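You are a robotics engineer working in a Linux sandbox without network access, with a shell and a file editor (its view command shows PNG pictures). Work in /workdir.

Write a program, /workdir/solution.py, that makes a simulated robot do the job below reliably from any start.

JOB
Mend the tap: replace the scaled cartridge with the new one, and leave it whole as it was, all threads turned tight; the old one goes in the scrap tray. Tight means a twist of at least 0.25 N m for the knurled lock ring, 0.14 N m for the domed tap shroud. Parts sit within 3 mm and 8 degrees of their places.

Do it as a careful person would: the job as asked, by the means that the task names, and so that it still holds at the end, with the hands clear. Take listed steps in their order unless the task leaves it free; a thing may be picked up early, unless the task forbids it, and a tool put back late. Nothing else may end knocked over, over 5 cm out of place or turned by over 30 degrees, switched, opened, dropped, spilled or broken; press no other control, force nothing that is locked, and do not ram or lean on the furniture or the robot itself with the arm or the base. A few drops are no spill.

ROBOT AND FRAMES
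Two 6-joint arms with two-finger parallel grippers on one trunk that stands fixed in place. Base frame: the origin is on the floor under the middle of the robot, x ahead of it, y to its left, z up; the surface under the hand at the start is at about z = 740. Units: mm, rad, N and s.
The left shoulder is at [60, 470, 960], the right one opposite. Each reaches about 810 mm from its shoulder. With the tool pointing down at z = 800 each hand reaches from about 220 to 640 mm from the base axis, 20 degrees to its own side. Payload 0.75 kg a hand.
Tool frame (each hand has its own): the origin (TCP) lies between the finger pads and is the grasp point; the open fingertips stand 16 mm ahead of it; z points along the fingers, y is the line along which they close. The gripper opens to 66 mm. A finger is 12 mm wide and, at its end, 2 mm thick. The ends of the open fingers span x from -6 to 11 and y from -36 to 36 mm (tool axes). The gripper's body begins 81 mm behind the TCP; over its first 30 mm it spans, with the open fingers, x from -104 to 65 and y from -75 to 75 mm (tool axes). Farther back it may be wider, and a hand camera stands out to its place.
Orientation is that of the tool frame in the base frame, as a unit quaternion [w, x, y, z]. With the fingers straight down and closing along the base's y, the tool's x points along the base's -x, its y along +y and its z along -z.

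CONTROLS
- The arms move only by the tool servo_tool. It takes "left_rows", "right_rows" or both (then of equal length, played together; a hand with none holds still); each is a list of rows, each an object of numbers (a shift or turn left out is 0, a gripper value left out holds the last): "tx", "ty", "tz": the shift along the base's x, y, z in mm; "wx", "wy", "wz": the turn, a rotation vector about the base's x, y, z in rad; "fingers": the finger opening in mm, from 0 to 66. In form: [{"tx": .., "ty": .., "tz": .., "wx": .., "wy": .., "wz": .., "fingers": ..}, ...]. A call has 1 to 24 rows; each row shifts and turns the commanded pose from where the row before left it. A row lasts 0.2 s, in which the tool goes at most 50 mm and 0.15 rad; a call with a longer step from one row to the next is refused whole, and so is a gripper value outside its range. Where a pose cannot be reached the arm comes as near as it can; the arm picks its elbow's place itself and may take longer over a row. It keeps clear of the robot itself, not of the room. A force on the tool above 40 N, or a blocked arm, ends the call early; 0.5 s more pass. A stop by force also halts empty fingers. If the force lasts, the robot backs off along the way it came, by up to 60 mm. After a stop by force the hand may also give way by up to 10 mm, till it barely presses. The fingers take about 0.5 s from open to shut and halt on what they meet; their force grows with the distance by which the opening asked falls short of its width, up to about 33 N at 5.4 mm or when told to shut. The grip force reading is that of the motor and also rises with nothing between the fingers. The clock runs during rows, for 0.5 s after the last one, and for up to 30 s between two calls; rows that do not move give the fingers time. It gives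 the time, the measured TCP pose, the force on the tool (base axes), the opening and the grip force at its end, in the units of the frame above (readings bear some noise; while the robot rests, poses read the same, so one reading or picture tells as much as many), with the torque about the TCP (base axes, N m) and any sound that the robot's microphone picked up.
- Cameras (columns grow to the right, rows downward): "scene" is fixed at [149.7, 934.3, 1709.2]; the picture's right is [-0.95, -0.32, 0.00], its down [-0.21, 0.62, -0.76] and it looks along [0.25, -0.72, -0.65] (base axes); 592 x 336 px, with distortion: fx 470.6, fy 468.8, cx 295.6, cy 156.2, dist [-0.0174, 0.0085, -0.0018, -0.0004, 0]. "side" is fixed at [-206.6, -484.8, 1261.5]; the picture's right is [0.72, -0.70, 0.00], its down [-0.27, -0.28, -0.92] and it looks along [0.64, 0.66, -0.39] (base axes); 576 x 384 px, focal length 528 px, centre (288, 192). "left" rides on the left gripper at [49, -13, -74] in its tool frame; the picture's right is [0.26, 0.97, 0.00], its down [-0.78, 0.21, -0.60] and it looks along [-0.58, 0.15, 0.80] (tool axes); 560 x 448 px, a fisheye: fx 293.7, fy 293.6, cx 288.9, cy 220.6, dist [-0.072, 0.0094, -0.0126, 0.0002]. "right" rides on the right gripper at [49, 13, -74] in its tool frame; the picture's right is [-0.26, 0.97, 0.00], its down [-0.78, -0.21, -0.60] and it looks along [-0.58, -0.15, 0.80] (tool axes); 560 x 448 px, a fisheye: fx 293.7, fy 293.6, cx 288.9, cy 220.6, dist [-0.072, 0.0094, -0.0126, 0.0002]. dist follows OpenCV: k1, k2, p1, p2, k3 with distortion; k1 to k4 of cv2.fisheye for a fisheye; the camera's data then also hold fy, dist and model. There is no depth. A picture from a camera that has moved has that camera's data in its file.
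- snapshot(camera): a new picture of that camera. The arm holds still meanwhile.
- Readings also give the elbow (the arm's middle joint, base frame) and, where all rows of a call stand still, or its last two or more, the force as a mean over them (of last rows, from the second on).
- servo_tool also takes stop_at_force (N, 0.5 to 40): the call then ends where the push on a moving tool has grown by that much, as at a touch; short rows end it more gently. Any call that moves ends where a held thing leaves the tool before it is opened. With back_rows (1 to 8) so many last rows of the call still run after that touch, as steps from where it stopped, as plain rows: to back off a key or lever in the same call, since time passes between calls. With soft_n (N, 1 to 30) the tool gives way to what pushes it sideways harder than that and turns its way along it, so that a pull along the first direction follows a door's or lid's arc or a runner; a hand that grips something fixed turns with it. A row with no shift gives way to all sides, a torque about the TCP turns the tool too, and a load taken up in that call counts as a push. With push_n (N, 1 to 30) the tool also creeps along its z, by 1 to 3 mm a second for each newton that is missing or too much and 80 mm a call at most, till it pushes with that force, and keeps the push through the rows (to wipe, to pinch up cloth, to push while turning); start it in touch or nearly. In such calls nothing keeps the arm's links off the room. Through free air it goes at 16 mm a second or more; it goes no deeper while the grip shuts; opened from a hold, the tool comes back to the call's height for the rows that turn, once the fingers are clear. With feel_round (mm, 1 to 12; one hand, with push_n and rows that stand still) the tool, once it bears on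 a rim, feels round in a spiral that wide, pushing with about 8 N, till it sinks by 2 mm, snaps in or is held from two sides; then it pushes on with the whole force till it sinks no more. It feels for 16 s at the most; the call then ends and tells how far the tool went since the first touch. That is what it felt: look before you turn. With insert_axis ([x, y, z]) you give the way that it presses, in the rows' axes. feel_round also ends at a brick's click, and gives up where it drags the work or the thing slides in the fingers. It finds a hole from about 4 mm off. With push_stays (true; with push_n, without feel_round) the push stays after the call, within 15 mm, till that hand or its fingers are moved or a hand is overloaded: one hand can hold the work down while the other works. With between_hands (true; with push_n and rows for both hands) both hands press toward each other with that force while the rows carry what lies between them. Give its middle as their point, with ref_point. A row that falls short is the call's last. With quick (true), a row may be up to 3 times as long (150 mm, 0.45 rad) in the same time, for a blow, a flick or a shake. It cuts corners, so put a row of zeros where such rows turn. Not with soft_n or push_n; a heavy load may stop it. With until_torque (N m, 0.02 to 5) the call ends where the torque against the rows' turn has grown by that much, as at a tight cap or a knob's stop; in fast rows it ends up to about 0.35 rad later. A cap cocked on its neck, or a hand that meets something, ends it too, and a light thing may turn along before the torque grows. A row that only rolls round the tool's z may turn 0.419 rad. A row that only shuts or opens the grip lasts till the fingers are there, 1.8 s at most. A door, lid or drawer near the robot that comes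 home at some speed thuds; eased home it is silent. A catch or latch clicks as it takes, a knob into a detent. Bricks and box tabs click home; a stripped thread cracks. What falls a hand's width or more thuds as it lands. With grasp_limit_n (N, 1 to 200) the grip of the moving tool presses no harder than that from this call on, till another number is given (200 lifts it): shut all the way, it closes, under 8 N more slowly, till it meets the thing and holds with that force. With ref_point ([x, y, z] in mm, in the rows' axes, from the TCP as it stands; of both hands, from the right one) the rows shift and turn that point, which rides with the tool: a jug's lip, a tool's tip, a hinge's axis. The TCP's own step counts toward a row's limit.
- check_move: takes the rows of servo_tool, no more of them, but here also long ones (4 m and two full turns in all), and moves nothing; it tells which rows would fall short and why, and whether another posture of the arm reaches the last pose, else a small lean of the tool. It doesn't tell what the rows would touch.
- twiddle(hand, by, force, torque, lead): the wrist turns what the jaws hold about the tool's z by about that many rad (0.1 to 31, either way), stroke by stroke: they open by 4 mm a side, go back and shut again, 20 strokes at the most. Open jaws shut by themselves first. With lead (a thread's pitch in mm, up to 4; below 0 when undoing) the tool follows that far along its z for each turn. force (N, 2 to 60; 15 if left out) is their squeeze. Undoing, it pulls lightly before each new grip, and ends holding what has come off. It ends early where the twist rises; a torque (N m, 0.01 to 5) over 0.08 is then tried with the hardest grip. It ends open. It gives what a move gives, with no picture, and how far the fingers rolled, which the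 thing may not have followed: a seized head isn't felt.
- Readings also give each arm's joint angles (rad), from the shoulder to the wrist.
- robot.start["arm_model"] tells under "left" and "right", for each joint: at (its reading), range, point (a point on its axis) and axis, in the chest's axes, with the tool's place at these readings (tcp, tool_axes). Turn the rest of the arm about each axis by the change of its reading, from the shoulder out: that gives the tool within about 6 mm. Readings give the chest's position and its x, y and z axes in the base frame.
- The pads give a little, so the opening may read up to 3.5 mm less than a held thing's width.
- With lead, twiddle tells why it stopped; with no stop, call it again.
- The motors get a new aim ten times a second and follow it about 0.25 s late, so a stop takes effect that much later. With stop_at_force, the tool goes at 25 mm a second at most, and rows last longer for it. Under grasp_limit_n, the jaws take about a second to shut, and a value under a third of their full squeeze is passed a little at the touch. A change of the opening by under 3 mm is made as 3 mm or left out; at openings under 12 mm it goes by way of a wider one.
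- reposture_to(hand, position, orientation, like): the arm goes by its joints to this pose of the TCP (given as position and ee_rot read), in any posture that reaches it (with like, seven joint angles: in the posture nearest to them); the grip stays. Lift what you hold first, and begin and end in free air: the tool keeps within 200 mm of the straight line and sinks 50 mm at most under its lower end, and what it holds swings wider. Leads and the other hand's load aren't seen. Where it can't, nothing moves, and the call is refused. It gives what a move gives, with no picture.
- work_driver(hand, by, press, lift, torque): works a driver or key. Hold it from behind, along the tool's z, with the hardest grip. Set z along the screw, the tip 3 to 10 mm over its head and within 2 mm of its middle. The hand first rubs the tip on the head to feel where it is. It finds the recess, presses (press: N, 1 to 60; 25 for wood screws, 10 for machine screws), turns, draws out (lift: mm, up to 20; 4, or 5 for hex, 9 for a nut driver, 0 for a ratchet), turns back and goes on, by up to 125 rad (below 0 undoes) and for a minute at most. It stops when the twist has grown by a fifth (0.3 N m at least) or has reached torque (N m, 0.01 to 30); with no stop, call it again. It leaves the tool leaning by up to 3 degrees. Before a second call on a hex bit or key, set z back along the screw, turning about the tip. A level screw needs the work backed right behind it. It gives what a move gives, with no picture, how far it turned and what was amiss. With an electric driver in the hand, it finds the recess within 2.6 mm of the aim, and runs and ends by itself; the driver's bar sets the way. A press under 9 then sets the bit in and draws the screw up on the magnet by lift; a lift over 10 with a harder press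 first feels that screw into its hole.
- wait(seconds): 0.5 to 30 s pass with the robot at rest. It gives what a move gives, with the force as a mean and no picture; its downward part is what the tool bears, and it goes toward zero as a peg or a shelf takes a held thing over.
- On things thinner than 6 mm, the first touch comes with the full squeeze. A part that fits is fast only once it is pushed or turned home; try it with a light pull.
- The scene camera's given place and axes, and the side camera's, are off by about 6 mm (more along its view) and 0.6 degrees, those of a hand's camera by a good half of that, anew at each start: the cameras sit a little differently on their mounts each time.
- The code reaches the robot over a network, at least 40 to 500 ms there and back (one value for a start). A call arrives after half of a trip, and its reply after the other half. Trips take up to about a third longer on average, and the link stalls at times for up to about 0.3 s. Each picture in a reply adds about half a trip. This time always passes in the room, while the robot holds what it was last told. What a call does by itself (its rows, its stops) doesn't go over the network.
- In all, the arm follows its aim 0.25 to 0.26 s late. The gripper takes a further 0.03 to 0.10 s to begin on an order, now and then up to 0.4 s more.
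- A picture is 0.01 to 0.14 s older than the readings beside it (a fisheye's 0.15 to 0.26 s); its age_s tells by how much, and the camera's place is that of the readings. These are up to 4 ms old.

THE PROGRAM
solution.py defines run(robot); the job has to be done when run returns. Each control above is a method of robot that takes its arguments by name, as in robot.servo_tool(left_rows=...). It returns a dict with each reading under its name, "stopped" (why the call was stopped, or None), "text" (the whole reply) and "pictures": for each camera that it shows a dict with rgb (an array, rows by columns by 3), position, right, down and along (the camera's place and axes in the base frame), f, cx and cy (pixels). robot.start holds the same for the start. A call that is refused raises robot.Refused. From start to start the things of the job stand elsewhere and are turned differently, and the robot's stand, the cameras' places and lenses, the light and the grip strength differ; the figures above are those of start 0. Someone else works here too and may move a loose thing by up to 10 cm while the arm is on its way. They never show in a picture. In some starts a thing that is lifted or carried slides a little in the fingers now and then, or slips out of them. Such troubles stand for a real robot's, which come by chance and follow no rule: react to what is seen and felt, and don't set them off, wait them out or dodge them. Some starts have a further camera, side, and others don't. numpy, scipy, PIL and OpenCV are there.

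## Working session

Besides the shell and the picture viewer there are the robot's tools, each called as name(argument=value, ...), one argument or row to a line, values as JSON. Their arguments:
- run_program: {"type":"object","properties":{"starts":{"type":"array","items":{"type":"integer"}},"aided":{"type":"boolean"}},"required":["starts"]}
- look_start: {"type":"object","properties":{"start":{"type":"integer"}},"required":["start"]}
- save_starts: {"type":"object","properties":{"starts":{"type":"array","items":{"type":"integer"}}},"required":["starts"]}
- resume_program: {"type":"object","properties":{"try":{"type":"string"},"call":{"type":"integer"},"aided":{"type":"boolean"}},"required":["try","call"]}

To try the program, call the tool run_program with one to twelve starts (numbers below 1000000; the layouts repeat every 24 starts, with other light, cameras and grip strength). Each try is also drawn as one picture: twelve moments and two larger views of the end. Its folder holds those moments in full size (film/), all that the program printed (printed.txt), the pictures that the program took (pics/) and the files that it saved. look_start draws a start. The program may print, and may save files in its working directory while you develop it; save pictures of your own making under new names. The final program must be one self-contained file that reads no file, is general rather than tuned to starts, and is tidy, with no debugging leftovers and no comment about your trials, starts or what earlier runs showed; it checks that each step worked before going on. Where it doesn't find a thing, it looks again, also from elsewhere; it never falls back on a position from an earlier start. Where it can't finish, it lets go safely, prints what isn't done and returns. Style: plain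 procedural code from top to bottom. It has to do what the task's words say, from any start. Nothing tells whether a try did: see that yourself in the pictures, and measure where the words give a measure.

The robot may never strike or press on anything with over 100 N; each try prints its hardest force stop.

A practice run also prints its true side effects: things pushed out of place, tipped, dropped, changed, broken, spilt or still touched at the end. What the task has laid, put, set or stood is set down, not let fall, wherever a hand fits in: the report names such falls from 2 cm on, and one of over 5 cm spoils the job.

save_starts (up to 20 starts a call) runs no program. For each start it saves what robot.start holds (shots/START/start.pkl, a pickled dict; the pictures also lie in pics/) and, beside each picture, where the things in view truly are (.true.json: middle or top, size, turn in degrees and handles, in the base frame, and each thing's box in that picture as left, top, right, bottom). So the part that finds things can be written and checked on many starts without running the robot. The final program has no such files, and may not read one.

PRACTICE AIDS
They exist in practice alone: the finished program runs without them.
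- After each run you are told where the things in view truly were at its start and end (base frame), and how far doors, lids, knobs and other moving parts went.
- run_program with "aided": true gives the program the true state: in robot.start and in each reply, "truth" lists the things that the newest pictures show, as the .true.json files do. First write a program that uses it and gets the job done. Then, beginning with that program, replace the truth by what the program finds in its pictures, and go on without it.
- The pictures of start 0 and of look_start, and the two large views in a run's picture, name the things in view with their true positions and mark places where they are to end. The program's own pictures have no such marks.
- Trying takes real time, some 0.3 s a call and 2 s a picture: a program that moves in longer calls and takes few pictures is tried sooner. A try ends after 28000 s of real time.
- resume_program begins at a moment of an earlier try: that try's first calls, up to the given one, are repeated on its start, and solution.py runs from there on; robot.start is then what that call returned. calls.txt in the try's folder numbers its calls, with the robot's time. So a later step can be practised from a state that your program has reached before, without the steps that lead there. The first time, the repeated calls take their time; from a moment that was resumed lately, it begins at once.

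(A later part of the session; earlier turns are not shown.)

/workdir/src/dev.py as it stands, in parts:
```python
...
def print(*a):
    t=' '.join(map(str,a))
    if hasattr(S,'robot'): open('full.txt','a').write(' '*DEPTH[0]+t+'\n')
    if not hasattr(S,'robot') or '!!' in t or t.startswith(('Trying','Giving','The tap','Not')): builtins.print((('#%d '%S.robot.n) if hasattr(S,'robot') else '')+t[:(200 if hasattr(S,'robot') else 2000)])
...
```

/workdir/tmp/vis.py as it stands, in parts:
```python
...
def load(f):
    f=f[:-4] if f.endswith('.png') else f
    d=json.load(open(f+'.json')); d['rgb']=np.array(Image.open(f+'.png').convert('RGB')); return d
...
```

```bash
cd /workdir; sed -n 143,377p runs/052_start101/full.txt | cut -c1-260
```

```text
 !! drop shroud [-27.  45. 185.]
    ~#729 heard: thud, thud, thud
Trying again: slip.
free_hand(left) #730
search(shroud) #734
 fit_near(shroud, [382 276]) #756
  fit fit_near shroud v81 OK e 0.53 c 0.63 mid [392.2 276.8 763.9] tilt 179.5 moved [ -57.1   93.2 -184.9] | true d [ 0.1 -0.3 -0.9] tilt 180
!!  at table [-84. 139.  24.] tilt 180 180
put_on(shroud) #766
 take_off(shroud) #766
 ferry(shroud) #766
  carry(shroud, [[380. 300. 740.] [350.   0. 740.]]) #766
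   pick_up(shroud, left lean -0.70 cost 1.0) #766
    fit locate shroud v82 OK e 0.56 c 0.58 mid [392.7 277.1 764.8] tilt 179.6 moved [0.5 0.2 0.9] | true d [-0.3 -0.5 -1.8] tilt 180
   set_down(left, [380. 300. 740.]) #776
    fit see_load shroud v83 OK e 0.46 c 0.46 mid [382.  302.2 790.6] tilt 90.0 moved [ 1.5  2.8 -1.3] | true d [-0.8 -1.7  0.4] tilt 90
       ~#783 left hand out of reach, approached as far as the arm can: row 14 (row 14: joint 6 at its end (1 is at the shoulder); short by 6.0 mm and 0.14 rad)
       ~#784 left hand out of reach, approached as far as the arm can: row 1 (row 1: joint 6 at its end (1 is at the shoulder); short by 1.0 mm and 0.122 rad)
       ~#785 left hand out of reach, approached as far as the arm can: row 2 (row 2: joint 6 at its end (1 is at the shoulder); short by 2.0 mm and 0.14 rad)
       ~#786 left hand out of reach, approached as far as the arm can: row 1 (row 1: joint 6 at its end (1 is at the shoulder); short by 2.0 mm and 0.122 rad)
       ~#787 left hand out of reach, approached as far as the arm can: row 1 (row 1: joint 6 at its end (1 is at the shoulder); short by 8.0 mm and 0.122 rad)
       ~#788 left hand out of reach, approached as far as the arm can: row 2 (row 2: joint 6 at its end (1 is at the shoulder); short by 1.0 mm and 0.14 rad)
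       ~#789 left hand out of reach, approached as far as the arm can: row 1 (row 1: joint 6 at its end (1 is at the shoulder); short by 2.0 mm and 0.122 rad)
       ~#790 left hand out of reach, approached as far as the arm can: row 1 (row 1: joint 4, 6 at its end (1 is at the shoulder); short by 8.0 mm and 0.122 rad)
       ~#791 left hand out of reach, approached as far as the arm can: row 2 (row 2: joint 4 at its end (1 is at the shoulder); short by 41.0 mm and 0.14 rad)
       ~#792 left hand out of reach, approached as far as the arm can: row 1 (row 1: joint 4 at its end (1 is at the shoulder); short by 35.0 mm and 0.122 rad)
       ~#793 left hand out of reach, approached as far as the arm can: row 1 (row 1: joint 4 at its end (1 is at the shoulder); short by 35.0 mm and 0.122 rad)
       ~#794 left hand out of reach, approached as far as the arm can: row 1 (row 1: joint 4 at its end (1 is at the shoulder); short by 36.0 mm and 0.122 rad)
       ~#795 left hand out of reach, approached as far as the arm can: row 1 (row 1: joint 4 at its end (1 is at the shoulder); short by 36.0 mm and 0.122 rad)
       ~#796 left hand out of reach, approached as far as the arm can: row 1 (row 1: joint 4 at its end (1 is at the shoulder); short by 36.0 mm and 0.122 rad)
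       ~#797 left hand out of reach, approached as far as the arm can: row 1 (row 1: joint 4 at its end (1 is at the shoulder); short by 36.0 mm and 0.122 rad)
       ~#798 left hand out of reach, approached as far as the arm can: row 1 (row 1: joint 4 at its end (1 is at the shoulder); short by 34.0 mm and 0.105 rad)
       ~#799 left hand out of reach, approached as far as the arm can: row 1 (row 1: joint 4 at its end (1 is at the shoulder); short by 29.0 mm and 0.087 rad)
       ~#800 left hand out of reach, approached as far as the arm can: row 1 (row 1: joint 4 at its end (1 is at the shoulder); short by 33.0 mm and 0.105 rad)
       ~#801 left hand out of reach, approached as far as the arm can: row 2 (row 2: joint 4 at its end (1 is at the shoulder); short by 2.0 mm and 0.122 rad)
       ~#802 left hand out of reach, approached as far as the arm can: row 1 (row 1: joint 4 at its end (1 is at the shoulder); short by 2.0 mm and 0.122 rad)
       ~#803 left hand out of reach, approached as far as the arm can: row 1 (row 1: joint 4 at its end (1 is at the shoulder); short by 11.0 mm and 0.122 rad)
       ~#804 left hand out of reach, approached as far as the arm can: row 23 (row 23: joint 4 at its end (1 is at the shoulder); short by 1.0 mm and 0.105 rad)
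       ~#805 left hand out of reach, approached as far as the arm can: row 1 (row 1: joint 4 at its end (1 is at the shoulder); short by 1.0 mm and 0.122 rad)
       ~#806 left hand out of reach, approached as far as the arm can: row 1 (row 1: joint 4 at its end (1 is at the shoulder); short by 2.0 mm and 0.122 rad)
Trying again: something is in the way of the shroud.
free_hand(left) #807
 set_down(left, [340. 260. 740.]) #808
     ~#809 left hand out of reach, approached as far as the arm can: row 8 (row 8: joint 5 at its end (1 is at the shoulder); short by 9.0 mm and 0.087 rad)
     ~#811 left hand out of reach, approached as far as the arm can: row 13 (row 13: joint 4 at its end (1 is at the shoulder); short by 11.0 mm and 0.105 rad)
     ~#812 left hand out of reach, approached as far as the arm can: row 1 (row 1: joint 4 at its end (1 is at the shoulder); short by 9.0 mm and 0.087 rad)
  fit see_load shroud v84 OK e 0.45 c 0.67 mid [314.2 370.  930.5] tilt 95.9 moved [ 0.7 -0.2  0.1] | true d [-0.4  1.1  0.5] tilt 96
     ~#815 left hand out of reach, approached as far as the arm can: row 2 (row 2: joint 4 at its end (1 is at the shoulder); short by 2.0 mm and 0.122 rad)
     ~#816 left hand out of reach, approached as far as the arm can: row 1 (row 1: joint 4 at its end (1 is at the shoulder); short by 1.0 mm and 0.122 rad)
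     ~#817 left hand out of reach, approached as far as the arm can: row 1 (row 1: joint 4 at its end (1 is at the shoulder); short by 3.0 mm and 0.122 rad)
     ~#818 left hand out of reach, approached as far as the arm can: row 2 (row 2: joint 4 at its end (1 is at the shoulder); short by 3.0 mm and 0.122 rad)
     ~#819 left hand out of reach, approached as far as the arm can: row 1 (row 1: joint 4 at its end (1 is at the shoulder); short by 2.0 mm and 0.122 rad)
     ~#820 left hand out of reach, approached as far as the arm can: row 1 (row 1: joint 4 at its end (1 is at the shoulder); short by 3.0 mm and 0.122 rad)
     ~#821 left hand out of reach, approached as far as the arm can: row 2 (row 2: joint 4 at its end (1 is at the shoulder); short by 3.0 mm and 0.122 rad)
     ~#822 left hand out of reach, approached as far as the arm can: row 1 (row 1: joint 4 at its end (1 is at the shoulder); short by 3.0 mm and 0.122 rad)
     ~#823 left hand out of reach, approached as far as the arm can: row 1 (row 1: joint 4 at its end (1 is at the shoulder); short by 3.0 mm and 0.122 rad)
     ~#824 left hand out of reach, approached as far as the arm can: row 1 (row 1: joint 4 at its end (1 is at the shoulder); short by 37.0 mm and 0.087 rad)
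     ~#825 stopped in row 7 (left hand): the force on the tool passed its limit at 61 N (the readings are from after the stop); the commanded pose is now the measured one
Trying again: the left arm was stopped on its way.
free_hand(left) #825
 set_down(left, [340. 260. 740.]) #826
     ~#827 left hand out of reach, approached as far as the arm can: row 6 (row 6: joint 4 at its end (1 is at the shoulder); short by 25.0 mm and 0.017 rad)
  fit see_load shroud v85 OK e 0.32 c 0.57 mid [340.9 259.3 801.9] tilt 86.1 moved [ 0.3  0.  10.1] | true d [ 8.5 12.1  4.1] tilt 97
  search(shroud) #837
   fit_near(shroud, [340. 260. 765.]) #837
       ~#841 left hand out of reach, approached as far as the arm can: row 11 (row 11: joint 4 at its end (1 is at the shoulder); short by 2.0 mm and 0.122 rad)
       ~#845 left hand out of reach, approached as far as the arm can: row 8 (row 8: joint 4 at its end (1 is at the shoulder); short by 1.0 mm and 0.07 rad)
       ~#848 left hand out of reach, approached as far as the arm can: row 6 (row 6: joint 4 at its end (1 is at the shoulder); short by 2.0 mm and 0.07 rad)
    fit fit_near shroud v88 OK e 0.44 c 0.69 mid [354.3 276.7 767.1] tilt 90.2 moved [14.7 17.1  2.3] | true d [ 0.1 -0.3 -0.1] tilt 90
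  !!  at table [-122.  139.   27.] tilt 90 90
search(shroud) #851
 fit_near(shroud, [354. 277. 767.]) #851
     ~#853 left hand out of reach, approached as far as the arm can: row 3 (row 3: joint 4 at its end (1 is at the shoulder); short by 3.0 mm and 0.07 rad)
     ~#856 left hand out of reach, approached as far as the arm can: row 3 (row 3: joint 4 at its end (1 is at the shoulder); short by 16.0 mm and 0.105 rad)
     ~#859 left hand out of reach, approached as far as the arm can: row 18 (row 18: joint 4 at its end (1 is at the shoulder); short by 2.0 mm and 0.14 rad)
  fit fit_near shroud v91 OK e 0.48 c 0.73 mid [354.4 276.7 766.7] tilt 90.7 moved [ 0.1  0.1 -0.3] | true d [-0.  -0.4  0.3] tilt 90
!!  at table [-122.  139.   27.] tilt 91 90
put_on(shroud) #861
 take_off(shroud) #861
 ferry(shroud) #861
  carry(shroud, [[340. 260. 740.] [350.   0. 740.]]) #861
   pick_up(shroud, left lean 0.80 cost 1.6) #861
    fit locate shroud v92 OK e 0.57 c 0.61 mid [354.2 276.3 767.1] tilt 90.1 moved [-0.1 -0.5  0.4] | true d [ 0.1  0.1 -0.1] tilt 90
   set_down(left, [340. 260. 740.]) #872
       ~#874 left hand out of reach, approached as far as the arm can: row 24 (row 24: joint 6 at its end (1 is at the shoulder); short by 1.0 mm and 0.07 rad)
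       ~#875 left hand out of reach, approached as far as the arm can: row 1 (row 1: joint 6 at its end (1 is at the shoulder); short by 1.0 mm and 0.087 rad)
       ~#876 left hand out of reach, approached as far as the arm can: row 2 (row 2: joint 6 at its end (1 is at the shoulder); short by 12.0 mm and 0.087 rad)
    fit see_load shroud v93 OK e 0.49 c 0.59 mid [340.  261.5 870.5] tilt 33.8 moved [ 1.6 -0.8 -0.3] | true d [ 0.5 -0.3 -0.5] tilt 34
       ~#880 left hand out of reach, approached as far as the arm can: row 2 (row 2: joint 6 at its end (1 is at the shoulder); short by 3.0 mm and 0.122 rad)
       ~#881 left hand out of reach, approached as far as the arm can: row 2 (row 2: joint 6 at its end (1 is at the shoulder); short by 10.0 mm and 0.07 rad)
       ~#882 left hand out of reach, approached as far as the arm can: row 2 (row 2: joint 6 at its end (1 is at the shoulder); short by 4.0 mm and 0.035 rad)
       ~#883 left hand out of reach, approached as far as the arm can: row 1 (row 1: joint 6 at its end (1 is at the shoulder); short by 19.0 mm and 0.122 rad)
       ~#884 left hand out of reach, approached as far as the arm can: row 1 (row 1: joint 6 at its end (1 is at the shoulder); short by 18.0 mm and 0.122 rad)
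       ~#885 left hand out of reach, approached as far as the arm can: row 1 (row 1: joint 6 at its end (1 is at the shoulder); short by 17.0 mm and 0.122 rad)
       ~#886 left hand out of reach, approached as far as the arm can: row 1 (row 1: joint 6 at its end (1 is at the shoulder); short by 17.0 mm and 0.122 rad)
       ~#887 left hand out of reach, approached as far as the arm can: row 1 (row 1: joint 6 at its end (1 is at the shoulder); short by 16.0 mm and 0.105 rad)
       ~#888 left hand out of reach, approached as far as the arm can: row 1 (row 1: joint 6 at its end (1 is at the shoulder); short by 15.0 mm and 0.105 rad)
       ~#889 left hand out of reach, approached as far as the arm can: row 1 (row 1: joint 6 at its end (1 is at the shoulder); short by 15.0 mm and 0.105 rad)
       ~#890 left hand out of reach, approached as far as the arm can: row 1 (row 1: joint 6 at its end (1 is at the shoulder); short by 15.0 mm and 0.105 rad)
       ~#891 left hand out of reach, approached as far as the arm can: row 1 (row 1: joint 6 at its end (1 is at the shoulder); short by 14.0 mm and 0.105 rad)
       ~#892 left hand out of reach, approached as far as the arm can: row 1 (row 1: joint 6 at its end (1 is at the shoulder); short by 14.0 mm and 0.105 rad)
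       ~#894 left hand out of reach, approached as far as the arm can: row 1 (row 1: joint 6 at its end (1 is at the shoulder); short by 3.0 mm and 0.035 rad)
Trying again: something is in the way of the shroud.
free_hand(left) #897
 set_down(left, [340. 340. 740.]) #898
     ~#900 left hand out of reach, approached as far as the arm can: row 13 (row 13: joint 4 at its end (1 is at the shoulder); short by 6.0 mm and 0.105 rad)
     ~#901 left hand out of reach, approached as far as the arm can: row 2 (row 2: joint 4 at its end (1 is at the shoulder); short by 14.0 mm and 0.087 rad)
  fit see_load shroud v94 OK e 0.49 c 0.54 mid [315.8 306.7 871.5] tilt 24.3 moved [ 0.1 -0.5  0. ] | true d [-0.6 -0.6 -0.5] tilt 24
     ~#905 left hand out of reach, approached as far as the arm can: row 2 (row 2: joint 4 at its end (1 is at the shoulder); short by 6.0 mm and 0.087 rad)
     ~#906 left hand out of reach, approached as far as the arm can: row 2 (row 2: joint 4 at its end (1 is at the shoulder); short by 14.0 mm and 0.087 rad)
     ~#907 left hand out of reach, approached as far as the arm can: row 2 (row 2: joint 4 at its end (1 is at the shoulder); short by 5.0 mm and 0.035 rad)
     ~#908 left hand out of reach, approached as far as the arm can: row 1 (row 1: joint 4 at its end (1 is at the shoulder); short by 19.0 mm and 0.122 rad)
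     ~#909 left hand out of reach, approached as far as the arm can: row 1 (row 1: joint 4 at its end (1 is at the shoulder); short by 19.0 mm and 0.122 rad)
     ~#910 left hand out of reach, approached as far as the arm can: row 1 (row 1: joint 4 at its end (1 is at the shoulder); short by 18.0 mm and 0.122 rad)
     ~#911 left hand out of reach, approached as far as the arm can: row 1 (row 1: joint 4 at its end (1 is at the shoulder); short by 17.0 mm and 0.122 rad)
     ~#912 left hand out of reach, approached as far as the arm can: row 1 (row 1: joint 4 at its end (1 is at the shoulder); short by 17.0 mm and 0.122 rad)
     ~#913 left hand out of reach, approached as far as the arm can: row 1 (row 1: joint 4 at its end (1 is at the shoulder); short by 16.0 mm and 0.105 rad)
     ~#914 left hand out of reach, approached as far as the arm can: row 1 (row 1: joint 4 at its end (1 is at the shoulder); short by 16.0 mm and 0.105 rad)
     ~#915 left hand out of reach, approached as far as the arm can: row 1 (row 1: joint 4 at its end (1 is at the shoulder); short by 15.0 mm and 0.105 rad)
     ~#916 left hand out of reach, approached as far as the arm can: row 1 (row 1: joint 4 at its end (1 is at the shoulder); short by 16.0 mm and 0.105 rad)
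     ~#917 left hand out of reach, approached as far as the arm can: row 1 (row 1: joint 4 at its end (1 is at the shoulder); short by 15.0 mm and 0.105 rad)
     ~#918 left hand out of reach, approached as far as the arm can: row 5 (row 5: joint 4 at its end (1 is at the shoulder); short by 3.0 mm and 0.035 rad)
     ~#919 left hand out of reach, approached as far as the arm can: row 2 (row 2: joint 4 at its end (1 is at the shoulder); short by 3.0 mm and 0.035 rad)
< truncated lines 124-128 >
...d out of reach, approached as far as the arm can: row 2 (row 2: joint 4 at its end (1 is at the shoulder); short by 20.0 mm and 0.087 rad)
  fit see_load shroud v95 OK e 0.50 c 0.55 mid [405.7 329.6 944.3] tilt 27.1 moved [-0.3 -0.   0.2] | true d [ 0.3  0.1 -0.3] tilt 27
     ~#931 left hand out of reach, approached as far as the arm can: row 2 (row 2: joint 4 at its end (1 is at the shoulder); short by 10.0 mm and 0.087 rad)
     ~#932 left hand out of reach, approached as far as the arm can: row 2 (row 2: joint 4 at its end (1 is at the shoulder); short by 20.0 mm and 0.087 rad)
     ~#933 left hand out of reach, approached as far as the arm can: row 2 (row 2: joint 4 at its end (1 is at the shoulder); short by 4.0 mm and 0.017 rad)
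     ~#934 left hand out of reach, approached as far as the arm can: row 1 (row 1: joint 4 at its end (1 is at the shoulder); short by 29.0 mm and 0.122 rad)
     ~#935 left hand out of reach, approached as far as the arm can: row 1 (row 1: joint 4 at its end (1 is at the shoulder); short by 28.0 mm and 0.122 rad)
     ~#936 left hand out of reach, approached as far as the arm can: row 1 (row 1: joint 4 at its end (1 is at the shoulder); short by 27.0 mm and 0.122 rad)
     ~#937 left hand out of reach, approached as far as the arm can: row 1 (row 1: joint 4 at its end (1 is at the shoulder); short by 27.0 mm and 0.122 rad)
     ~#938 left hand out of reach, approached as far as the arm can: row 1 (row 1: joint 4 at its end (1 is at the shoulder); short by 27.0 mm and 0.122 rad)
     ~#939 left hand out of reach, approached as far as the arm can: row 1 (row 1: joint 4 at its end (1 is at the shoulder); short by 27.0 mm and 0.122 rad)
     ~#940 left hand out of reach, approached as far as the arm can: row 1 (row 1: joint 4 at its end (1 is at the shoulder); short by 26.0 mm and 0.122 rad)
     ~#941 left hand out of reach, approached as far as the arm can: row 1 (row 1: joint 4 at its end (1 is at the shoulder); short by 26.0 mm and 0.122 rad)
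     ~#942 left hand out of reach, approached as far as the arm can: row 1 (row 1: joint 4 at its end (1 is at the shoulder); short by 25.0 mm and 0.122 rad)
     ~#943 left hand out of reach, approached as far as the arm can: row 1 (row 1: joint 4 at its end (1 is at the shoulder); short by 24.0 mm and 0.122 rad)
     ~#944 left hand out of reach, approached as far as the arm can: row 4 (row 4: joint 4 at its end (1 is at the shoulder); short by 4.0 mm and 0.035 rad)
     ~#945 left hand out of reach, approached as far as the arm can: row 3 (row 3: joint 4 at its end (1 is at the shoulder); short by 4.0 mm and 0.035 rad)
Trying again: something is in the way of the shroud.
free_hand(left) #955
 set_down(left, [300. 300. 740.]) #956
     ~#957 left hand out of reach, approached as far as the arm can: row 5 (row 5: joint 5 at its end (1 is at the shoulder); short by 20.0 mm and 0.105 rad)
     ~#958 left hand out of reach, approached as far as the arm can: row 12 (row 12: joint 4 at its end (1 is at the shoulder); short by 24.0 mm and 0.105 rad)
  fit see_load shroud v96 OK e 0.50 c 0.58 mid [321.6 322.1 888.4] tilt 22.5 moved [-0.  -0.2 -0.2] | true d [-0.5  0.  -0.4] tilt 22
     ~#961 left hand out of reach, approached as far as the arm can: row 2 (row 2: joint 4 at its end (1 is at the shoulder); short by 9.0 mm and 0.105 rad)
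     ~#962 left hand out of reach, approached as far as the arm can: row 2 (row 2: joint 4 at its end (1 is at the shoulder); short by 18.0 mm and 0.07 rad)
     ~#963 left hand out of reach, approached as far as the arm can: row 2 (row 2: joint 4 at its end (1 is at the shoulder); short by 5.0 mm and 0.017 rad)
     ~#964 left hand out of reach, approached as far as the arm can: row 1 (row 1: joint 4 at its end (1 is at the shoulder); short by 29.0 mm and 0.105 rad)
     ~#965 left hand out of reach, approached as far as the arm can: row 1 (row 1: joint 4 at its end (1 is at the shoulder); short by 28.0 mm and 0.105 rad)
     ~#966 left hand out of reach, approached as far as the arm can: row 1 (row 1: joint 4 at its end (1 is at the shoulder); short by 27.0 mm and 0.105 rad)
     ~#967 left hand out of reach, approached as far as the arm can: row 1 (row 1: joint 4 at its end (1 is at the shoulder); short by 26.0 mm and 0.105 rad)
     ~#968 left hand out of reach, approached as far as the arm can: row 1 (row 1: joint 4 at its end (1 is at the shoulder); short by 27.0 mm and 0.105 rad)
     ~#969 left hand out of reach, approached as far as the arm can: row 1 (row 1: joint 4 at its end (1 is at the shoulder); short by 25.0 mm and 0.105 rad)
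     ~#970 left hand out of reach, approached as far as the arm can: row 1 (row 1: joint 4 at its end (1 is at the shoulder); short by 25.0 mm and 0.105 rad)
     ~#971 left hand out of reach, approached as far as the arm can: row 1 (row 1: joint 4 at its end (1 is at the shoulder); short by 25.0 mm and 0.105 rad)
     ~#972 left hand out of reach, approached as far as the arm can: row 1 (row 1: joint 4 at its end (1 is at the shoulder); short by 24.0 mm and 0.105 rad)
     ~#973 left hand out of reach, approached as far as the arm can: row 1 (row 1: joint 4 at its end (1 is at the shoulder); short by 24.0 mm and 0.105 rad)
     ~#974 left hand out of reach, approached as far as the arm can: row 3 (row 3: joint 4 at its end (1 is at the shoulder); short by 4.0 mm and 0.017 rad)
     ~#975 left hand out of reach, approached as far as the arm can: row 2 (row 2: joint 4 at its end (1 is at the shoulder); short by 4.0 mm and 0.017 rad)
Trying again: something is in the way of the shroud.
free_hand(left) #981
 set_down(left, [380. 380. 740.]) #982
     ~#983 left hand out of reach, approached as far as the arm can: row 11 (row 11: joint 5 at its end (1 is at the shoulder); short by 9.0 mm and 0.087 rad)
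     ~#984 left hand out of reach, approached as far as the arm can: row 5 (row 5: joint 4 at its end (1 is at the shoulder); short by 12.0 mm and 0.035 rad)
  fit see_load shroud v97 OK e 0.50 c 0.52 mid [383.9 404.2 886. ] tilt 13.9 moved [0.2 0.3 0.2] | true d [-0.3 -0.7  0. ] tilt 14
     ~#987 left hand out of reach, approached as far as the arm can: row 2 (row 2: joint 4 at its end (1 is at the shoulder); short by 4.0 mm and 0.017 rad)
     ~#988 left hand out of reach, approached as far as the arm can: row 1 (row 1: joint 4 at its end (1 is at the shoulder); short by 43.0 mm and 0.105 rad)
     ~#989 left hand out of reach, approached as far as the arm can: row 1 (row 1: joint 4 at its end (1 is at the shoulder); short by 43.0 mm and 0.105 rad)
     ~#990 left hand out of reach, approached as far as the arm can: row 1 (row 1: joint 4 at its end (1 is at the shoulder); short by 41.0 mm and 0.105 rad)
     ~#991 left hand out of reach, approached as far as the arm can: row 1 (row 1: joint 4 at its end (1 is at the shoulder); short by 40.0 mm and 0.105 rad)
     ~#992 left hand out of reach, approached as far as the arm can: row 1 (row 1: joint 4 at its end (1 is at the shoulder); short by 39.0 mm and 0.105 rad)
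     ~#993 left hand out of reach, approached as far as the arm can: row 1 (row 1: joint 4 at its end (1 is at the shoulder); short by 37.0 mm and 0.105 rad)
     ~#994 left hand out of reach, approached as far as the arm can: row 1 (row 1: joint 4 at its end (1 is at the shoulder); short by 37.0 mm and 0.105 rad)
     ~#995 left hand out of reach, approached as far as the arm can: row 1 (row 1: joint 4 at its end (1 is at the shoulder); short by 36.0 mm and 0.105 rad)
     ~#996 left hand out of reach, approached as far as the arm can: row 1 (row 1: joint 4 at its end (1 is at the shoulder); short by 34.0 mm and 0.105 rad)
     ~#997 left hand out of reach, approached as far as the arm can: row 1 (row 1: joint 4 at its end (1 is at the shoulder); short by 33.0 mm and 0.105 rad)
     ~#998 left hand out of reach, approached as far as the arm can: row 3 (row 3: joint 4 at its end (1 is at the shoulder); short by 4.0 mm and 0.017 rad)
     ~#999 left hand out of reach, approached as far as the arm can: row 3 (row 3: joint 4 at its end (1 is at the shoulder); short by 4.0 mm and 0.017 rad)
Trying again: something is in the way of the shroud.
free_hand(left) #1001
 set_down(left, [480. 330. 740.]) #1002
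     ~#1003 left hand out of reach, approached as far as the arm can: row 2 (row 2: joint 5 at its end (1 is at the shoulder); short by 20.0 mm and 0.052 rad)
     ~#1004 left hand out of reach, approached as far as the arm can: row 7 (row 7: joint 4 at its end (1 is at the shoulder); short by 10.0 mm and 0.052 rad)
  fit see_load shroud v98 OK e 0.49 c 0.55 mid [419.  407.4 900.5] tilt 24.2 moved [-0.2 -0.3  0.1] | true d [ 0.5 -0.6 -0.5] tilt 24
     ~#1007 left hand out of reach, approached as far as the arm can: row 2 (row 2: joint 4 at its end (1 is at the shoulder); short by 13.0 mm and 0.087 rad)
     ~#1008 left hand out of reach, approached as far as the arm can: row 2 (row 2: joint 4 at its end (1 is at the shoulder); short by 16.0 mm and 0.087 rad)
     ~#1009 left hand out of reach, approached as far as the arm can: row 2 (row 2: joint 4 at its end (1 is at the shoulder); short by 7.0 mm and 0.035 rad)
     ~#1010 left hand out of reach, approached as far as the arm can: row 1 (row 1: joint 4 at its end (1 is at the shoulder); short by 24.0 mm and 0.122 rad)
     ~#1011 left hand out of reach, approached as far as the arm can: row 1 (row 1: joint 4 at its end (1 is at the shoulder); short by 23.0 mm and 0.122 rad)
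     ~#1012 left hand out of reach, approached as far as the arm can: row 1 (row 1: joint 4 at its end (1 is at the shoulder); short by 23.0 mm and 0.122 rad)
     ~#1013 left hand out of reach, approached as far as the arm can: row 1 (row 1: joint 4 at its end (1 is at the shoulder); short by 23.0 mm and 0.122 rad)
     ~#1014 left hand out of reach, approached as far as the arm can: row 1 (row 1: joint 4 at its end (1 is at the shoulder); short by 23.0 mm and 0.122 rad)
     ~#1015 left hand out of reach, approached as far as the arm can: row 1 (row 1: joint 4 at its end (1 is at the shoulder); short by 23.0 mm and 0.122 rad)
     ~#1016 left hand out of reach, approached as far as the arm can: row 1 (row 1: joint 4 at its end (1 is at the shoulder); short by 22.0 mm and 0.122 rad)
     ~#1017 left hand out of reach, approached as far as the arm can: row 1 (row 1: joint 4 at its end (1 is at the shoulder); short by 22.0 mm and 0.122 rad)
     ~#1018 left hand out of reach, approached as far as the arm can: row 1 (row 1: joint 4 at its end (1 is at the shoulder); short by 22.0 mm and 0.122 rad)
     ~#1019 left hand out of reach, approached as far as the arm can: row 1 (row 1: joint 4 at its end (1 is at the shoulder); short by 21.0 mm and 0.122 rad)
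     ~#1020 left hand out of reach, approached as far as the arm can: row 3 (row 3: joint 4 at its end (1 is at the shoulder); short by 4.0 mm and 0.017 rad)
     ~#1021 left hand out of reach, approached as far as the arm can: row 2 (row 2: joint 4 at its end (1 is at the shoulder); short by 4.0 mm and 0.035 rad)
     ~#1022 left hand out of reach, approached as far as the arm can: row 2 (row 2: joint 4 at its end (1 is at the shoulder); short by 4.0 mm and 0.035 rad)
Trying again: something is in the way of the shroud.
Giving up: something is in the way of the shroud.
free_hand(left) #1031
 set_down(left, [340. 200. 740.]) #1032
     ~#1033 left hand out of reach, approached as far as the arm can: row 4 (row 4: joint 6 at its end (1 is at the shoulder); short by 10.0 mm and 0.035 rad)
     ~#1034 left hand out of reach, approached as far as the arm can: row 7 (row 7: joint 6 at its end (1 is at the shoulder); short by 22.0 mm and 0.07 rad)
  fit see_load shroud v99 OK e 0.52 c 0.54 mid [ 347.3  459.6 1002. ] tilt 47.6 moved [ 0.1  0.  -0.4] | true d [0.9 0.8 0. ] tilt 47
     ~#1037 left hand out of reach, approached as far as the arm can: row 2 (row 2: joint 6 at its end (1 is at the shoulder); short by 11.0 mm and 0.052 rad)
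     ~#1038 left hand out of reach, approached as far as the arm can: row 2 (row 2: joint 6 at its end (1 is at the shoulder); short by 10.0 mm and 0.035 rad)
     ~#1039 left hand out of reach, approached as far as the arm can: row 5 (row 5: joint 6 at its end (1 is at the shoulder); short by 7.0 mm and 0.035 rad)
     ~#1040 left hand out of reach, approached as far as the arm can: row 3 (row 3: joint 6 at its end (1 is at the shoulder); short by 7.0 mm and 0.035 rad)
     ~#1041 left hand out of reach, approached as far as the arm can: row 1 (row 1: joint 6 at its end (1 is at the shoulder); short by 11.0 mm and 0.035 rad)
     ~#1042 left hand out of reach, approached as far as the arm can: row 1 (row 1: joint 6 at its end (1 is at the shoulder); short by 20.0 mm and 0.07 rad)
     ~#1043 left hand out of reach, approached as far as the arm can: row 1 (row 1: joint 6 at its end (1 is at the shoulder); short by 36.0 mm and 0.105 rad)
     ~#1044 left hand out of reach, approached as far as the arm can: row 1 (row 1: joint 6 at its end (1 is at the shoulder); short by 32.0 mm and 0.105 rad)
     ~#1045 left hand out of reach, approached as far as the arm can: row 1 (row 1: joint 6 at its end (1 is at the shoulder); short by 31.0 mm and 0.105 rad)
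     ~#1046 left hand out of reach, approached as far as the arm can: row 1 (row 1: joint 6 at its end (1 is at the shoulder); short by 34.0 mm and 0.105 rad)
     ~#1047 left hand out of reach, approached as far as the arm can: row 1 (row 1: joint 6 at its end (1 is at the shoulder); short by 34.0 mm and 0.105 rad)
     ~#1048 left hand out of reach, approached as far as the arm can: row 1 (row 1: joint 6 at its end (1 is at the shoulder); short by 32.0 mm and 0.105 rad)
     ~#1049 left hand out of reach, approached as far as the arm can: row 1 (row 1: joint 6 at its end (1 is at the shoulder); short by 31.0 mm and 0.105 rad)
     ~#1050 left hand out of reach, approached as far as the arm can: row 1 (row 1: joint 6 at its end (1 is at the shoulder); short by 30.0 mm and 0.105 rad)
     ~#1051 left hand out of reach, approached as far as the arm can: row 4 (row 4: joint 6 at its end (1 is at the shoulder); short by 3.0 mm and 0.017 rad)
     ~#1052 left hand out of reach, approached as far as the arm can: row 3 (row 3: joint 6 at its end (1 is at the shoulder); short by 3.0 mm and 0.017 rad)
     ~#1053 left hand out of reach, approached as far as the arm can: row 3 (row 3: joint 6 at its end (1 is at the shoulder); short by 3.0 mm and 0.017 rad)
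While withdrawing: something is in the way of the shroud.
   ~#1064 left hand out of reach, approached as far as the arm can: row 18 (row 18: joint 4, 6 at its end (1 is at the shoulder); short by 5.0 mm and 0.105 rad)
Not done: put on the shroud.
Not done: put on the lever.
cpu 197 calls 1064 views 100 mem 264
```

```bash
cd /workdir; cat > tmp/j1.py <<'E'
import pickle,sys,numpy as np
np.set_printoptions(suppress=True,precision=2,linewidth=200)
L=pickle.load(open('runs/%s/log.pkl'%sys.argv[1],'rb')); a,b=int(sys.argv[2]),int(sys.argv[3]); h=sys.argv[4] if len(sys.argv)>4 else 'left'
for n,name,k,r in L:
    if a<=n<=b and h+'_position' in r:
        print(n,name,len(k.get(h+'_rows',[])),np.array(r[h+'_position']).round(0),np.delete(r[h+'_joint angles'],2),r[h+'_ft_force'],r[h+'_grip_width'],'OOR' if 'out of reach' in r['text'] else '', r['stopped'] or '')
E
python tmp/j1.py 052_start101 766 836 | cut -c1-170; python - <<'E'
import pickle
s=pickle.load(open('/workdir/shots/0/start.pkl','rb'))
for h in ('left','right'):
    print(h,[ (j['at'],j['range']) for j in s['arm_model'][h]['joints']] if 'joints' in s['arm_model'][h] else s['arm_model'][h])
E
```

```text
767 servo_tool 16 [429. 292. 849.] [0.23 0.71 1.39 0.45 1.62 0.61] [-9.6, 1.0, 1.7] 66.0  
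768 servo_tool 4 [426. 293. 823.] [0.23 0.75 1.41 0.46 1.57 0.57] [1.2, -0.5, 2.9] 66.0  
769 servo_tool 2 [425. 293. 822.] [0.23 0.75 1.41 0.46 1.57 0.57] [1.9, -1.5, 3.1] 66.0  
770 servo_tool 1 [425. 293. 822.] [0.23 0.75 1.41 0.46 1.57 0.57] [0.8, -1.0, 3.0] 66.0  
772 servo_tool 2 [421. 292. 818.] [0.23 0.74 1.45 0.47 1.54 0.58] [11.2, -3.8, -4.6] 66.0  
773 servo_tool 8 [395. 278. 781.] [0.27 0.76 1.56 0.5  1.41 0.55] [2.4, 0.8, 3.1] 66.0  
774 servo_tool 2 [395. 276. 780.] [0.27 0.76 1.57 0.51 1.4  0.55] [3.7, -0.4, 1.5] 66.0  
775 servo_tool 2 [394. 276. 780.] [0.27 0.76 1.57 0.51 1.4  0.55] [5.1, -0.8, 1.8] 51.6  
776 servo_tool 5 [410. 284. 802.] [0.25 0.75 1.5  0.48 1.47 0.56] [-0.8, -0.5, -6.1] 51.6  
777 servo_tool 6 [411. 284. 884.] [0.25 0.59 1.47 0.48 1.63 0.64] [0.1, 0.0, -5.4] 51.6  
778 servo_tool 19 [368. 291. 871.] [ 0.9   0.44  1.87 -0.73  1.39  2.38] [1.0, -0.5, 2.8] 51.6  
779 servo_tool 5 [371. 292. 798.] [ 0.91  0.63  1.87 -0.79  1.26  2.54] [-3.6, 6.9, 3.7] 51.6  
780 servo_tool 1 [371. 291. 798.] [ 0.91  0.63  1.87 -0.79  1.27  2.54] [-3.5, 6.0, 2.2] 51.6  
782 servo_tool 6 [372. 290. 879.] [ 0.91  0.44  1.85 -0.75  1.42  2.4 ] [-1.1, 1.4, -4.9] 51.6  
783 servo_tool 24 [382. 300. 877.] [ 0.51 -0.02  2.62 -3.    0.34  3.05] [4.4, -5.6, -5.7] 51.6 OOR 
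784 servo_tool 2 [381. 301. 877.] [ 0.51 -0.02  2.62 -3.    0.33  3.05] [5.5, -3.6, -6.6] 51.6 OOR 
785 servo_tool 24 [382. 303. 877.] [ 0.51 -0.02  2.62 -2.99  0.33  3.06] [3.9, -3.3, -4.3] 51.6 OOR 
786 servo_tool 24 [382. 302. 877.] [ 0.51 -0.02  2.62 -2.99  0.34  3.06] [3.1, -3.8, -3.7] 51.6 OOR 
787 servo_tool 13 [382. 302. 877.] [ 0.5  -0.02  2.62 -3.02  0.34  3.06] [2.9, -3.5, -0.8] 51.6 OOR 
788 servo_tool 24 [382. 305. 876.] [ 0.5  -0.02  2.62 -3.    0.33  3.06] [1.4, -2.6, -5.3] 51.6 OOR 
789 servo_tool 24 [382. 305. 876.] [ 0.5  -0.02  2.62 -3.    0.33  3.06] [1.8, -2.5, -6.3] 51.6 OOR 
790 servo_tool 13 [382. 304. 876.] [ 0.5  -0.02  2.62 -3.02  0.33  3.06] [1.2, -3.8, -7.3] 51.6 OOR 
791 servo_tool 11 [375. 337. 870.] [ 0.41 -0.07  2.65 -3.06  0.23  2.95] [6.2, -4.0, -5.5] 51.6 OOR 
792 servo_tool 7 [374. 340. 868.] [ 0.4  -0.07  2.65 -3.06  0.23  2.92] [5.4, -2.0, -3.0] 51.6 OOR 
793 servo_tool 7 [372. 341. 867.] [ 0.4  -0.07  2.66 -3.08  0.23  2.92] [4.7, -4.6, -4.0] 51.6 OOR 
794 servo_tool 7 [371. 344. 866.] [ 0.39 -0.07  2.66 -3.06  0.23  2.89] [6.1, -2.4, -4.8] 51.6 OOR 
795 servo_tool 7 [370. 347. 864.] [ 0.39 -0.07  2.67 -3.05  0.23  2.86] [6.2, -2.0, -4.0] 51.6 OOR 
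796 servo_tool 7 [368. 351. 862.] [ 0.38 -0.07  2.68 -3.08  0.23  2.86] [4.2, -3.2, -2.0] 51.6 OOR 
797 servo_tool 7 [367. 354. 861.] [ 0.37 -0.07  2.68 -3.06  0.24  2.82] [1.9, -2.4, -0.9] 51.6 OOR 
798 servo_tool 7 [366. 361. 858.] [ 0.35 -0.07  2.69 -3.08  0.24  2.8 ] [3.1, -1.9, -1.2] 51.6 OOR 
799 servo_tool 8 [364. 368. 855.] [ 0.34 -0.07  2.7  -3.06  0.23  2.72] [2.2, -3.7, -1.0] 51.6 OOR 
800 servo_tool 7 [362. 376. 852.] [ 0.32 -0.07  2.71 -3.04  0.23  2.67] [3.0, -2.0, -0.2] 51.6 OOR 
801 servo_tool 24 [361. 377. 851.] [ 0.31 -0.07  2.71 -3.04  0.22  2.66] [3.5, 0.0, -4.4] 51.6 OOR 
802 servo_tool 24 [360. 375. 851.] [ 0.31 -0.07  2.71 -3.08  0.22  2.69] [1.8, -2.4, -0.7] 51.6 OOR 
803 servo_tool 15 [360. 377. 851.] [ 0.31 -0.07  2.71 -3.04  0.22  2.66] [2.4, 0.8, -3.5] 51.6 OOR 
804 servo_tool 24 [335. 425. 911.] [ 0.18 -0.45  2.9  -3.06  0.29  2.51] [5.1, -2.3, -3.7] 51.6 OOR 
805 servo_tool 24 [334. 424. 911.] [ 0.18 -0.45  2.91 -3.08  0.29  2.52] [1.8, -2.3, 1.8] 51.6 OOR 
806 servo_tool 24 [334. 423. 911.] [ 0.18 -0.45  2.91 -3.08  0.29  2.53] [3.6, -1.6, -1.3] 51.6 OOR 
807 servo_tool 1 [334. 424. 911.] [ 0.18 -0.45  2.91 -3.08  0.29  2.53] [4.5, -2.3, -1.5] 51.6  
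808 servo_tool 13 [ 271.  538. 1047.] [ 0.64 -0.31  2.52 -1.17  1.77  1.84] [-5.4, 3.5, -0.5] 51.6  
809 servo_tool 24 [ 232.  615. 1140.] [ 0.01 -0.14  2.02 -1.11  2.19  1.96] [-6.2, 0.3, -2.7] 51.6 OOR 
810 servo_tool 19 [ 277.  453. 1048.] [ 1.18 -0.6   2.74 -1.34  1.63  1.29] [3.2, -2.2, 2.0] 51.6  
811 servo_tool 24 [305. 380. 942.] [ 0.38 -0.67  2.98 -3.04  0.28  1.95] [-5.9, 0.3, -2.9] 51.6 OOR 
812 servo_tool 5 [305. 380. 941.] [ 0.37 -0.67  2.98 -3.04  0.27  1.96] [-4.5, 2.0, -2.9] 51.6 OOR 
813 servo_tool 1 [305. 380. 941.] [ 0.37 -0.67  2.98 -3.04  0.27  1.96] [-5.0, 3.2, -2.5] 51.6  
815 servo_tool 24 [305. 380. 941.] [ 0.37 -0.67  2.97 -3.05  0.27  1.97] [-5.0, 0.5, -3.4] 51.6 OOR 
816 servo_tool 24 [306. 381. 940.] [ 0.37 -0.67  2.97 -3.04  0.26  1.96] [-0.9, 1.5, -6.4] 51.6 OOR 
817 servo_tool 16 [305. 379. 940.] [ 0.38 -0.67  2.97 -3.03  0.26  1.96] [-1.2, -0.9, -2.8] 51.6 OOR 
818 servo_tool 24 [305. 378. 940.] [ 0.38 -0.67  2.97 -3.03  0.26  1.96] [-4.1, 3.2, -2.9] 51.6 OOR 
819 servo_tool 24 [304. 377. 940.] [ 0.39 -0.67  2.97 -2.98  0.26  1.93] [-4.0, 4.3, -1.0] 51.6 OOR 
820 servo_tool 16 [304. 375. 940.] [ 0.39 -0.67  2.97 -3.06  0.25  1.99] [-3.1, 2.9, -2.0] 51.6 OOR 
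821 servo_tool 24 [304. 374. 940.] [ 0.39 -0.67  2.97 -3.04  0.26  1.99] [-4.8, 0.9, -0.5] 51.6 OOR 
822 servo_tool 24 [303. 372. 940.] [ 0.39 -0.67  2.97 -3.08  0.25  2.01] [-2.8, -0.7, -4.2] 51.6 OOR 
823 servo_tool 16 [303. 373. 940.] [ 0.4  -0.67  2.97 -3.04  0.25  1.99] [-3.6, 3.3, -0.7] 51.6 OOR 
824 servo_tool 10 [302. 377. 940.] [ 0.38 -0.69  2.97 -3.08  0.21  2.01] [4.9, -3.9, -1.1] 51.6 OOR 
825 servo_tool 7 [293. 306. 767.] [ 0.62  0.22  2.64 -3.05  0.12  1.96] [-2.3, -0.3, 3.8] 49.7  stopped in row 7 (left hand): the force on the tool passed its limit at 61
826 servo_tool 3 [293. 306. 767.] [ 0.62  0.22  2.64 -3.05  0.12  1.96] [-0.9, -0.3, 3.4] 49.7  
827 servo_tool 7 [292. 305. 866.] [ 0.6  -0.2   2.58 -3.06 -0.36  1.96] [0.1, 1.5, -6.4] 49.4 OOR 
828 servo_tool 12 [359. 272. 875.] [ 0.18  0.41  1.92 -2.34 -1.35  0.71] [-8.3, 0.1, 2.5] 49.4  
829 servo_tool 6 [357. 270. 796.] [ 0.2   0.6   1.93 -2.3  -1.19  0.55] [-6.3, 1.6, 3.4] 49.4  
830 servo_tool 1 [357. 270. 796.] [ 0.2   0.6   1.93 -2.3  -1.19  0.55] [-5.1, 2.1, 3.9] 49.4  
832 servo_tool 6 [354. 271. 772.] [ 0.22  0.64  1.95 -2.31 -1.1   0.55] [0.9, 0.1, 1.6] 49.4  
833 servo_tool 2 [355. 271. 771.] [ 0.22  0.64  1.95 -2.31 -1.1   0.55] [-2.2, 1.3, 1.4] 49.4  
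834 servo_tool 7 [356. 270. 760.] [ 0.22  0.67  1.94 -2.31 -1.08  0.53] [-5.7, 2.3, 3.9] 49.4  
835 servo_tool 3 [357. 270. 759.] [ 0.22  0.67  1.94 -2.31 -1.07  0.53] [3.1, -1.0, -3.7] 49.4  
836 servo_tool 2 [357. 270. 759.] [ 0.22  0.67  1.94 -2.3  -1.07  0.52] [2.0, -0.5, -1.9] 66.0  
left {'at': [0.67509, -0.00559, 0.00017, 1.55561, 0.0007, 1.61286, 0.6716], 'range': [[-3.05433, 3.05433], [-1.81514, 1.22173], [0.0, 0.0], [0.03491, 3.10669], [-3.05433, 3.05433], [-1.8326, 2.19911], [-3.05433, 3.05433]], 'point': [[60.0, 470.0, -48.1], [60.0, 470.0, 0.0], [60.0, 470.0, 0.0], [105.2, 433.8, 300.3], [261.3, 308.9, 304.5], [339.3, 246.4, 306.6], [337.5, 247.8, 201.9]], 'axis': [[0.0, 0.0, -1.0], [0.6249, 0.7807, 0.0], [0.0, 0.0, 0.0], [0.6249, 0.7807, 0.0], [-0.7805, 0.6248, -0.0208], [0.6249, 0.7807, -0.0007], [0.0171, -0.0128, 0.9998]], 'slides': [False, False, False, False, False, False, False], 'tcp': [336.0, 249.0, 106.9], 'tool_axes': [[-0.9999, 0.0025, 0.0163], [0.0027, 0.9999, 0.0128], [-0.0163, 0.0128, -0.9998]]}
right {'at': [1.08734, 0.51121, 0.00017, 0.80355, 0.00122, 1.8504, 1.07896], 'range': [[-3.05433, 3.05433], [-1.81514, 1.22173], [0.0, 0.0], [0.03491, 3.10669], [-3.05433, 3.05433], [-1.8326, 2.19911], [-3.05433, 3.05433]], 'point': [[60.0, -470.0, -48.0], [60.0, -470.0, 0.0], [60.0, -470.0, 0.0], [152.4, -294.1, 232.5], [242.3, -122.8, 283.2], [287.3, -37.1, 308.5], [286.0, -39.2, 203.8]], 'axis': [[0.0, 0.0, 1.0], [-0.8854, 0.4649, 0.0], [0.0, 0.0, 0.0], [-0.8854, 0.4649, 0.0], [0.4497, 0.8565, 0.2533], [-0.8855, 0.4646, 0.0012], [-0.012, -0.0203, -0.9997]], 'slides': [False, False, False, False, False, False, False], 'tcp': [285.0, -41.2, 108.8], 'tool_axes': [[-0.9999, -0.0078, 0.0114], [-0.0081, 0.9998, -0.0202], [-0.0112, -0.0203, -0.9997]]}
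```

```bash
cd /workdir; for d in runs/04[3-9]* runs/05*; do if [ -f $d/full.txt ]; then echo $d $(grep -c "out of reach" $d/full.txt) $(grep -o "joint [0-9, ]* at its end" $d/full.txt | sort | uniq -c | tr '\n' ';'); fi; done | awk '$2>0'
```

```text
runs/052_start101 165 116 joint 4 at its end; 2 joint 4, 6 at its end; 4 joint 5 at its end; 43 joint 6 at its end;
```

```bash
cd /workdir; cat tmp/off.py | head -40; cat tmp/g4.py | head -30; cat tmp/ed.py; grep -n "def begin" -A22 src/b_cam.py
```

```text
# offline helpers on top of the solution library
import sys,pickle,glob,json
sys.path.insert(0,'/workdir/tmp')
exec(open('/workdir/tmp/sol.py').read())
from PIL import Image,ImageDraw
from vis import tile
def loadviews(run):
    return [fat(v) for v in pickle.load(open('/workdir/runs/%s/views.pkl'%run,'rb'))]
def u8(a,g=1.0): return np.clip(a*g,0,255).astype(np.uint8)
def top(v,c,z,half,res,cubic=True):
    g=np.arange(-half,half+1e-6,res); X,Y=np.meshgrid(-g,-g,indexing='ij')
    uv=project(v,np.dstack([X+c[0],Y+c[1],np.full(X.shape,z)])).astype(np.float32)
    return cv2.remap(v.rgb,uv[...,0],uv[...,1],cv2.INTER_CUBIC)
def side(v,c,z0,z1,half,res):
    # vertical plane through c facing the camera
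    d=at(c,0)-at(v.p,0); d/=np.linalg.norm(d); r=np.cross(d,UP)
    U,Z=np.meshgrid(np.arange(-half,half+1e-6,res),np.arange(z1,z0-1e-6,-res))
    uv=project(v,at(c,0)+U[...,None]*r+Z[...,None]*UP).astype(np.float32)
    return cv2.remap(v.rgb,uv[...,0],uv[...,1],cv2.INTER_CUBIC)
def label(im,t):
    im=np.ascontiguousarray(im); cv2.putText(im,str(t),(3,14),cv2.FONT_HERSHEY_SIMPLEX,0.45,(255,255,0),1,cv2.LINE_AA); return im
def raw(run): return pickle.load(open('/workdir/runs/%s/views.pkl'%run,'rb'))
def byname(n): return [p for p in PARTS if p.name in n or n in p.name][0]
def overlay(v,part,p,R,size=300,half=None,draw=True):
    c=project(v,p+R[:,2]*part.height/2); d=np.linalg.norm(v.p-p-R[:,2]*part.height/2)
    half=half or 293*1.5*max(part.radius,part.height/2)/d+6; k=size/2/half
    M=np.float32([[k,0,size/2-k*c[0]],[0,k,size/2-k*c[1]]]); im=cv2.warpAffine(u8(v.rgb),M,(size,size),flags=cv2.INTER_CUBIC)
    if draw:
        for u in project(v,p+outline(part,(v.p-p)@R)[0]@R.T): cv2.circle(im,tuple(np.int32((k*(u-c)+size/2)*16)),14,(255,0,255),-1,cv2.LINE_AA,4)
    return im
from off import *
import time
def state(run):
    ck=sorted(glob.glob('/workdir/runs/%s/ck_s*.pkl'%run),key=lambda s:int(s.split('_s')[-1][:-4]))[-1]
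    S.light=1; loadck(ck); V=raw(run)
    for p in PARTS:
        p.p,p.R,p.place,_=V[-1]['parts'][p.name]
        if p.place=='lost': p.place='table'
    return V
if __name__=='__main__':
  for run,part in (('035_start80',WASHER),('035_start81',NEW),('035_start82',OLD)):
    state(run)
    print(run,[(p.name[:6],p.place,middle_of(p,p.p,p.R).round().tolist()) for p in PARTS],part.R[:,2])
    for hand in HANDS:
        print(hand,[(l,[round(g.cost,1) for g in grips(hand,part,l)[:2]]) for l in LEANS])
def ed(f,*pairs):
    p='/workdir/src/'+f; s=open(p).read()
    for a,b in zip(pairs[::2],pairs[1::2]):
        assert s.count(a)==1,(f,s.count(a),a[:70]); s=s.replace(a,b)
    open(p,'w').write(s)
def fn(f,name,new):
    import re
    p='/workdir/src/'+f; s=open(p).read()
    m=re.search(r'^def %s\(.*?(?=^\S|\Z)'%name,s[:],re.S|re.M)
    i=s.index('\ndef %s('%name)+1; m=re.search(r'^\S',s[s.index('\n',i)+1:],re.M); j=s.index('\n',i)+1+m.start() if m else len(s)
    open(p,'w').write(s[:i]+(new.strip('\n')+'\n\n\n' if new.strip() else '')+s[j:])
227:def begin(robot):
228-    S.robot, S.reading = robot, robot.start
229-    chest = np.array(robot.start["chest position"], float).round()
230-    S.shoulder = {hand: chest + robot.start["arm_model"][hand]["point"][1] for hand in HANDS}
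231-    S.errors = {hand: np.zeros(18) for hand in HANDS}
232-    S.aim = {hand: joints(hand) for hand in HANDS}
233-    S.ties = {hand: [] for hand in HANDS}
234-    S.load = {hand: None for hand in HANDS}
235-    S.mount, S.views, S.working, S.tray, S.snapped, S.misses = {}, [], "left", None, False, 0
236-
237-
```

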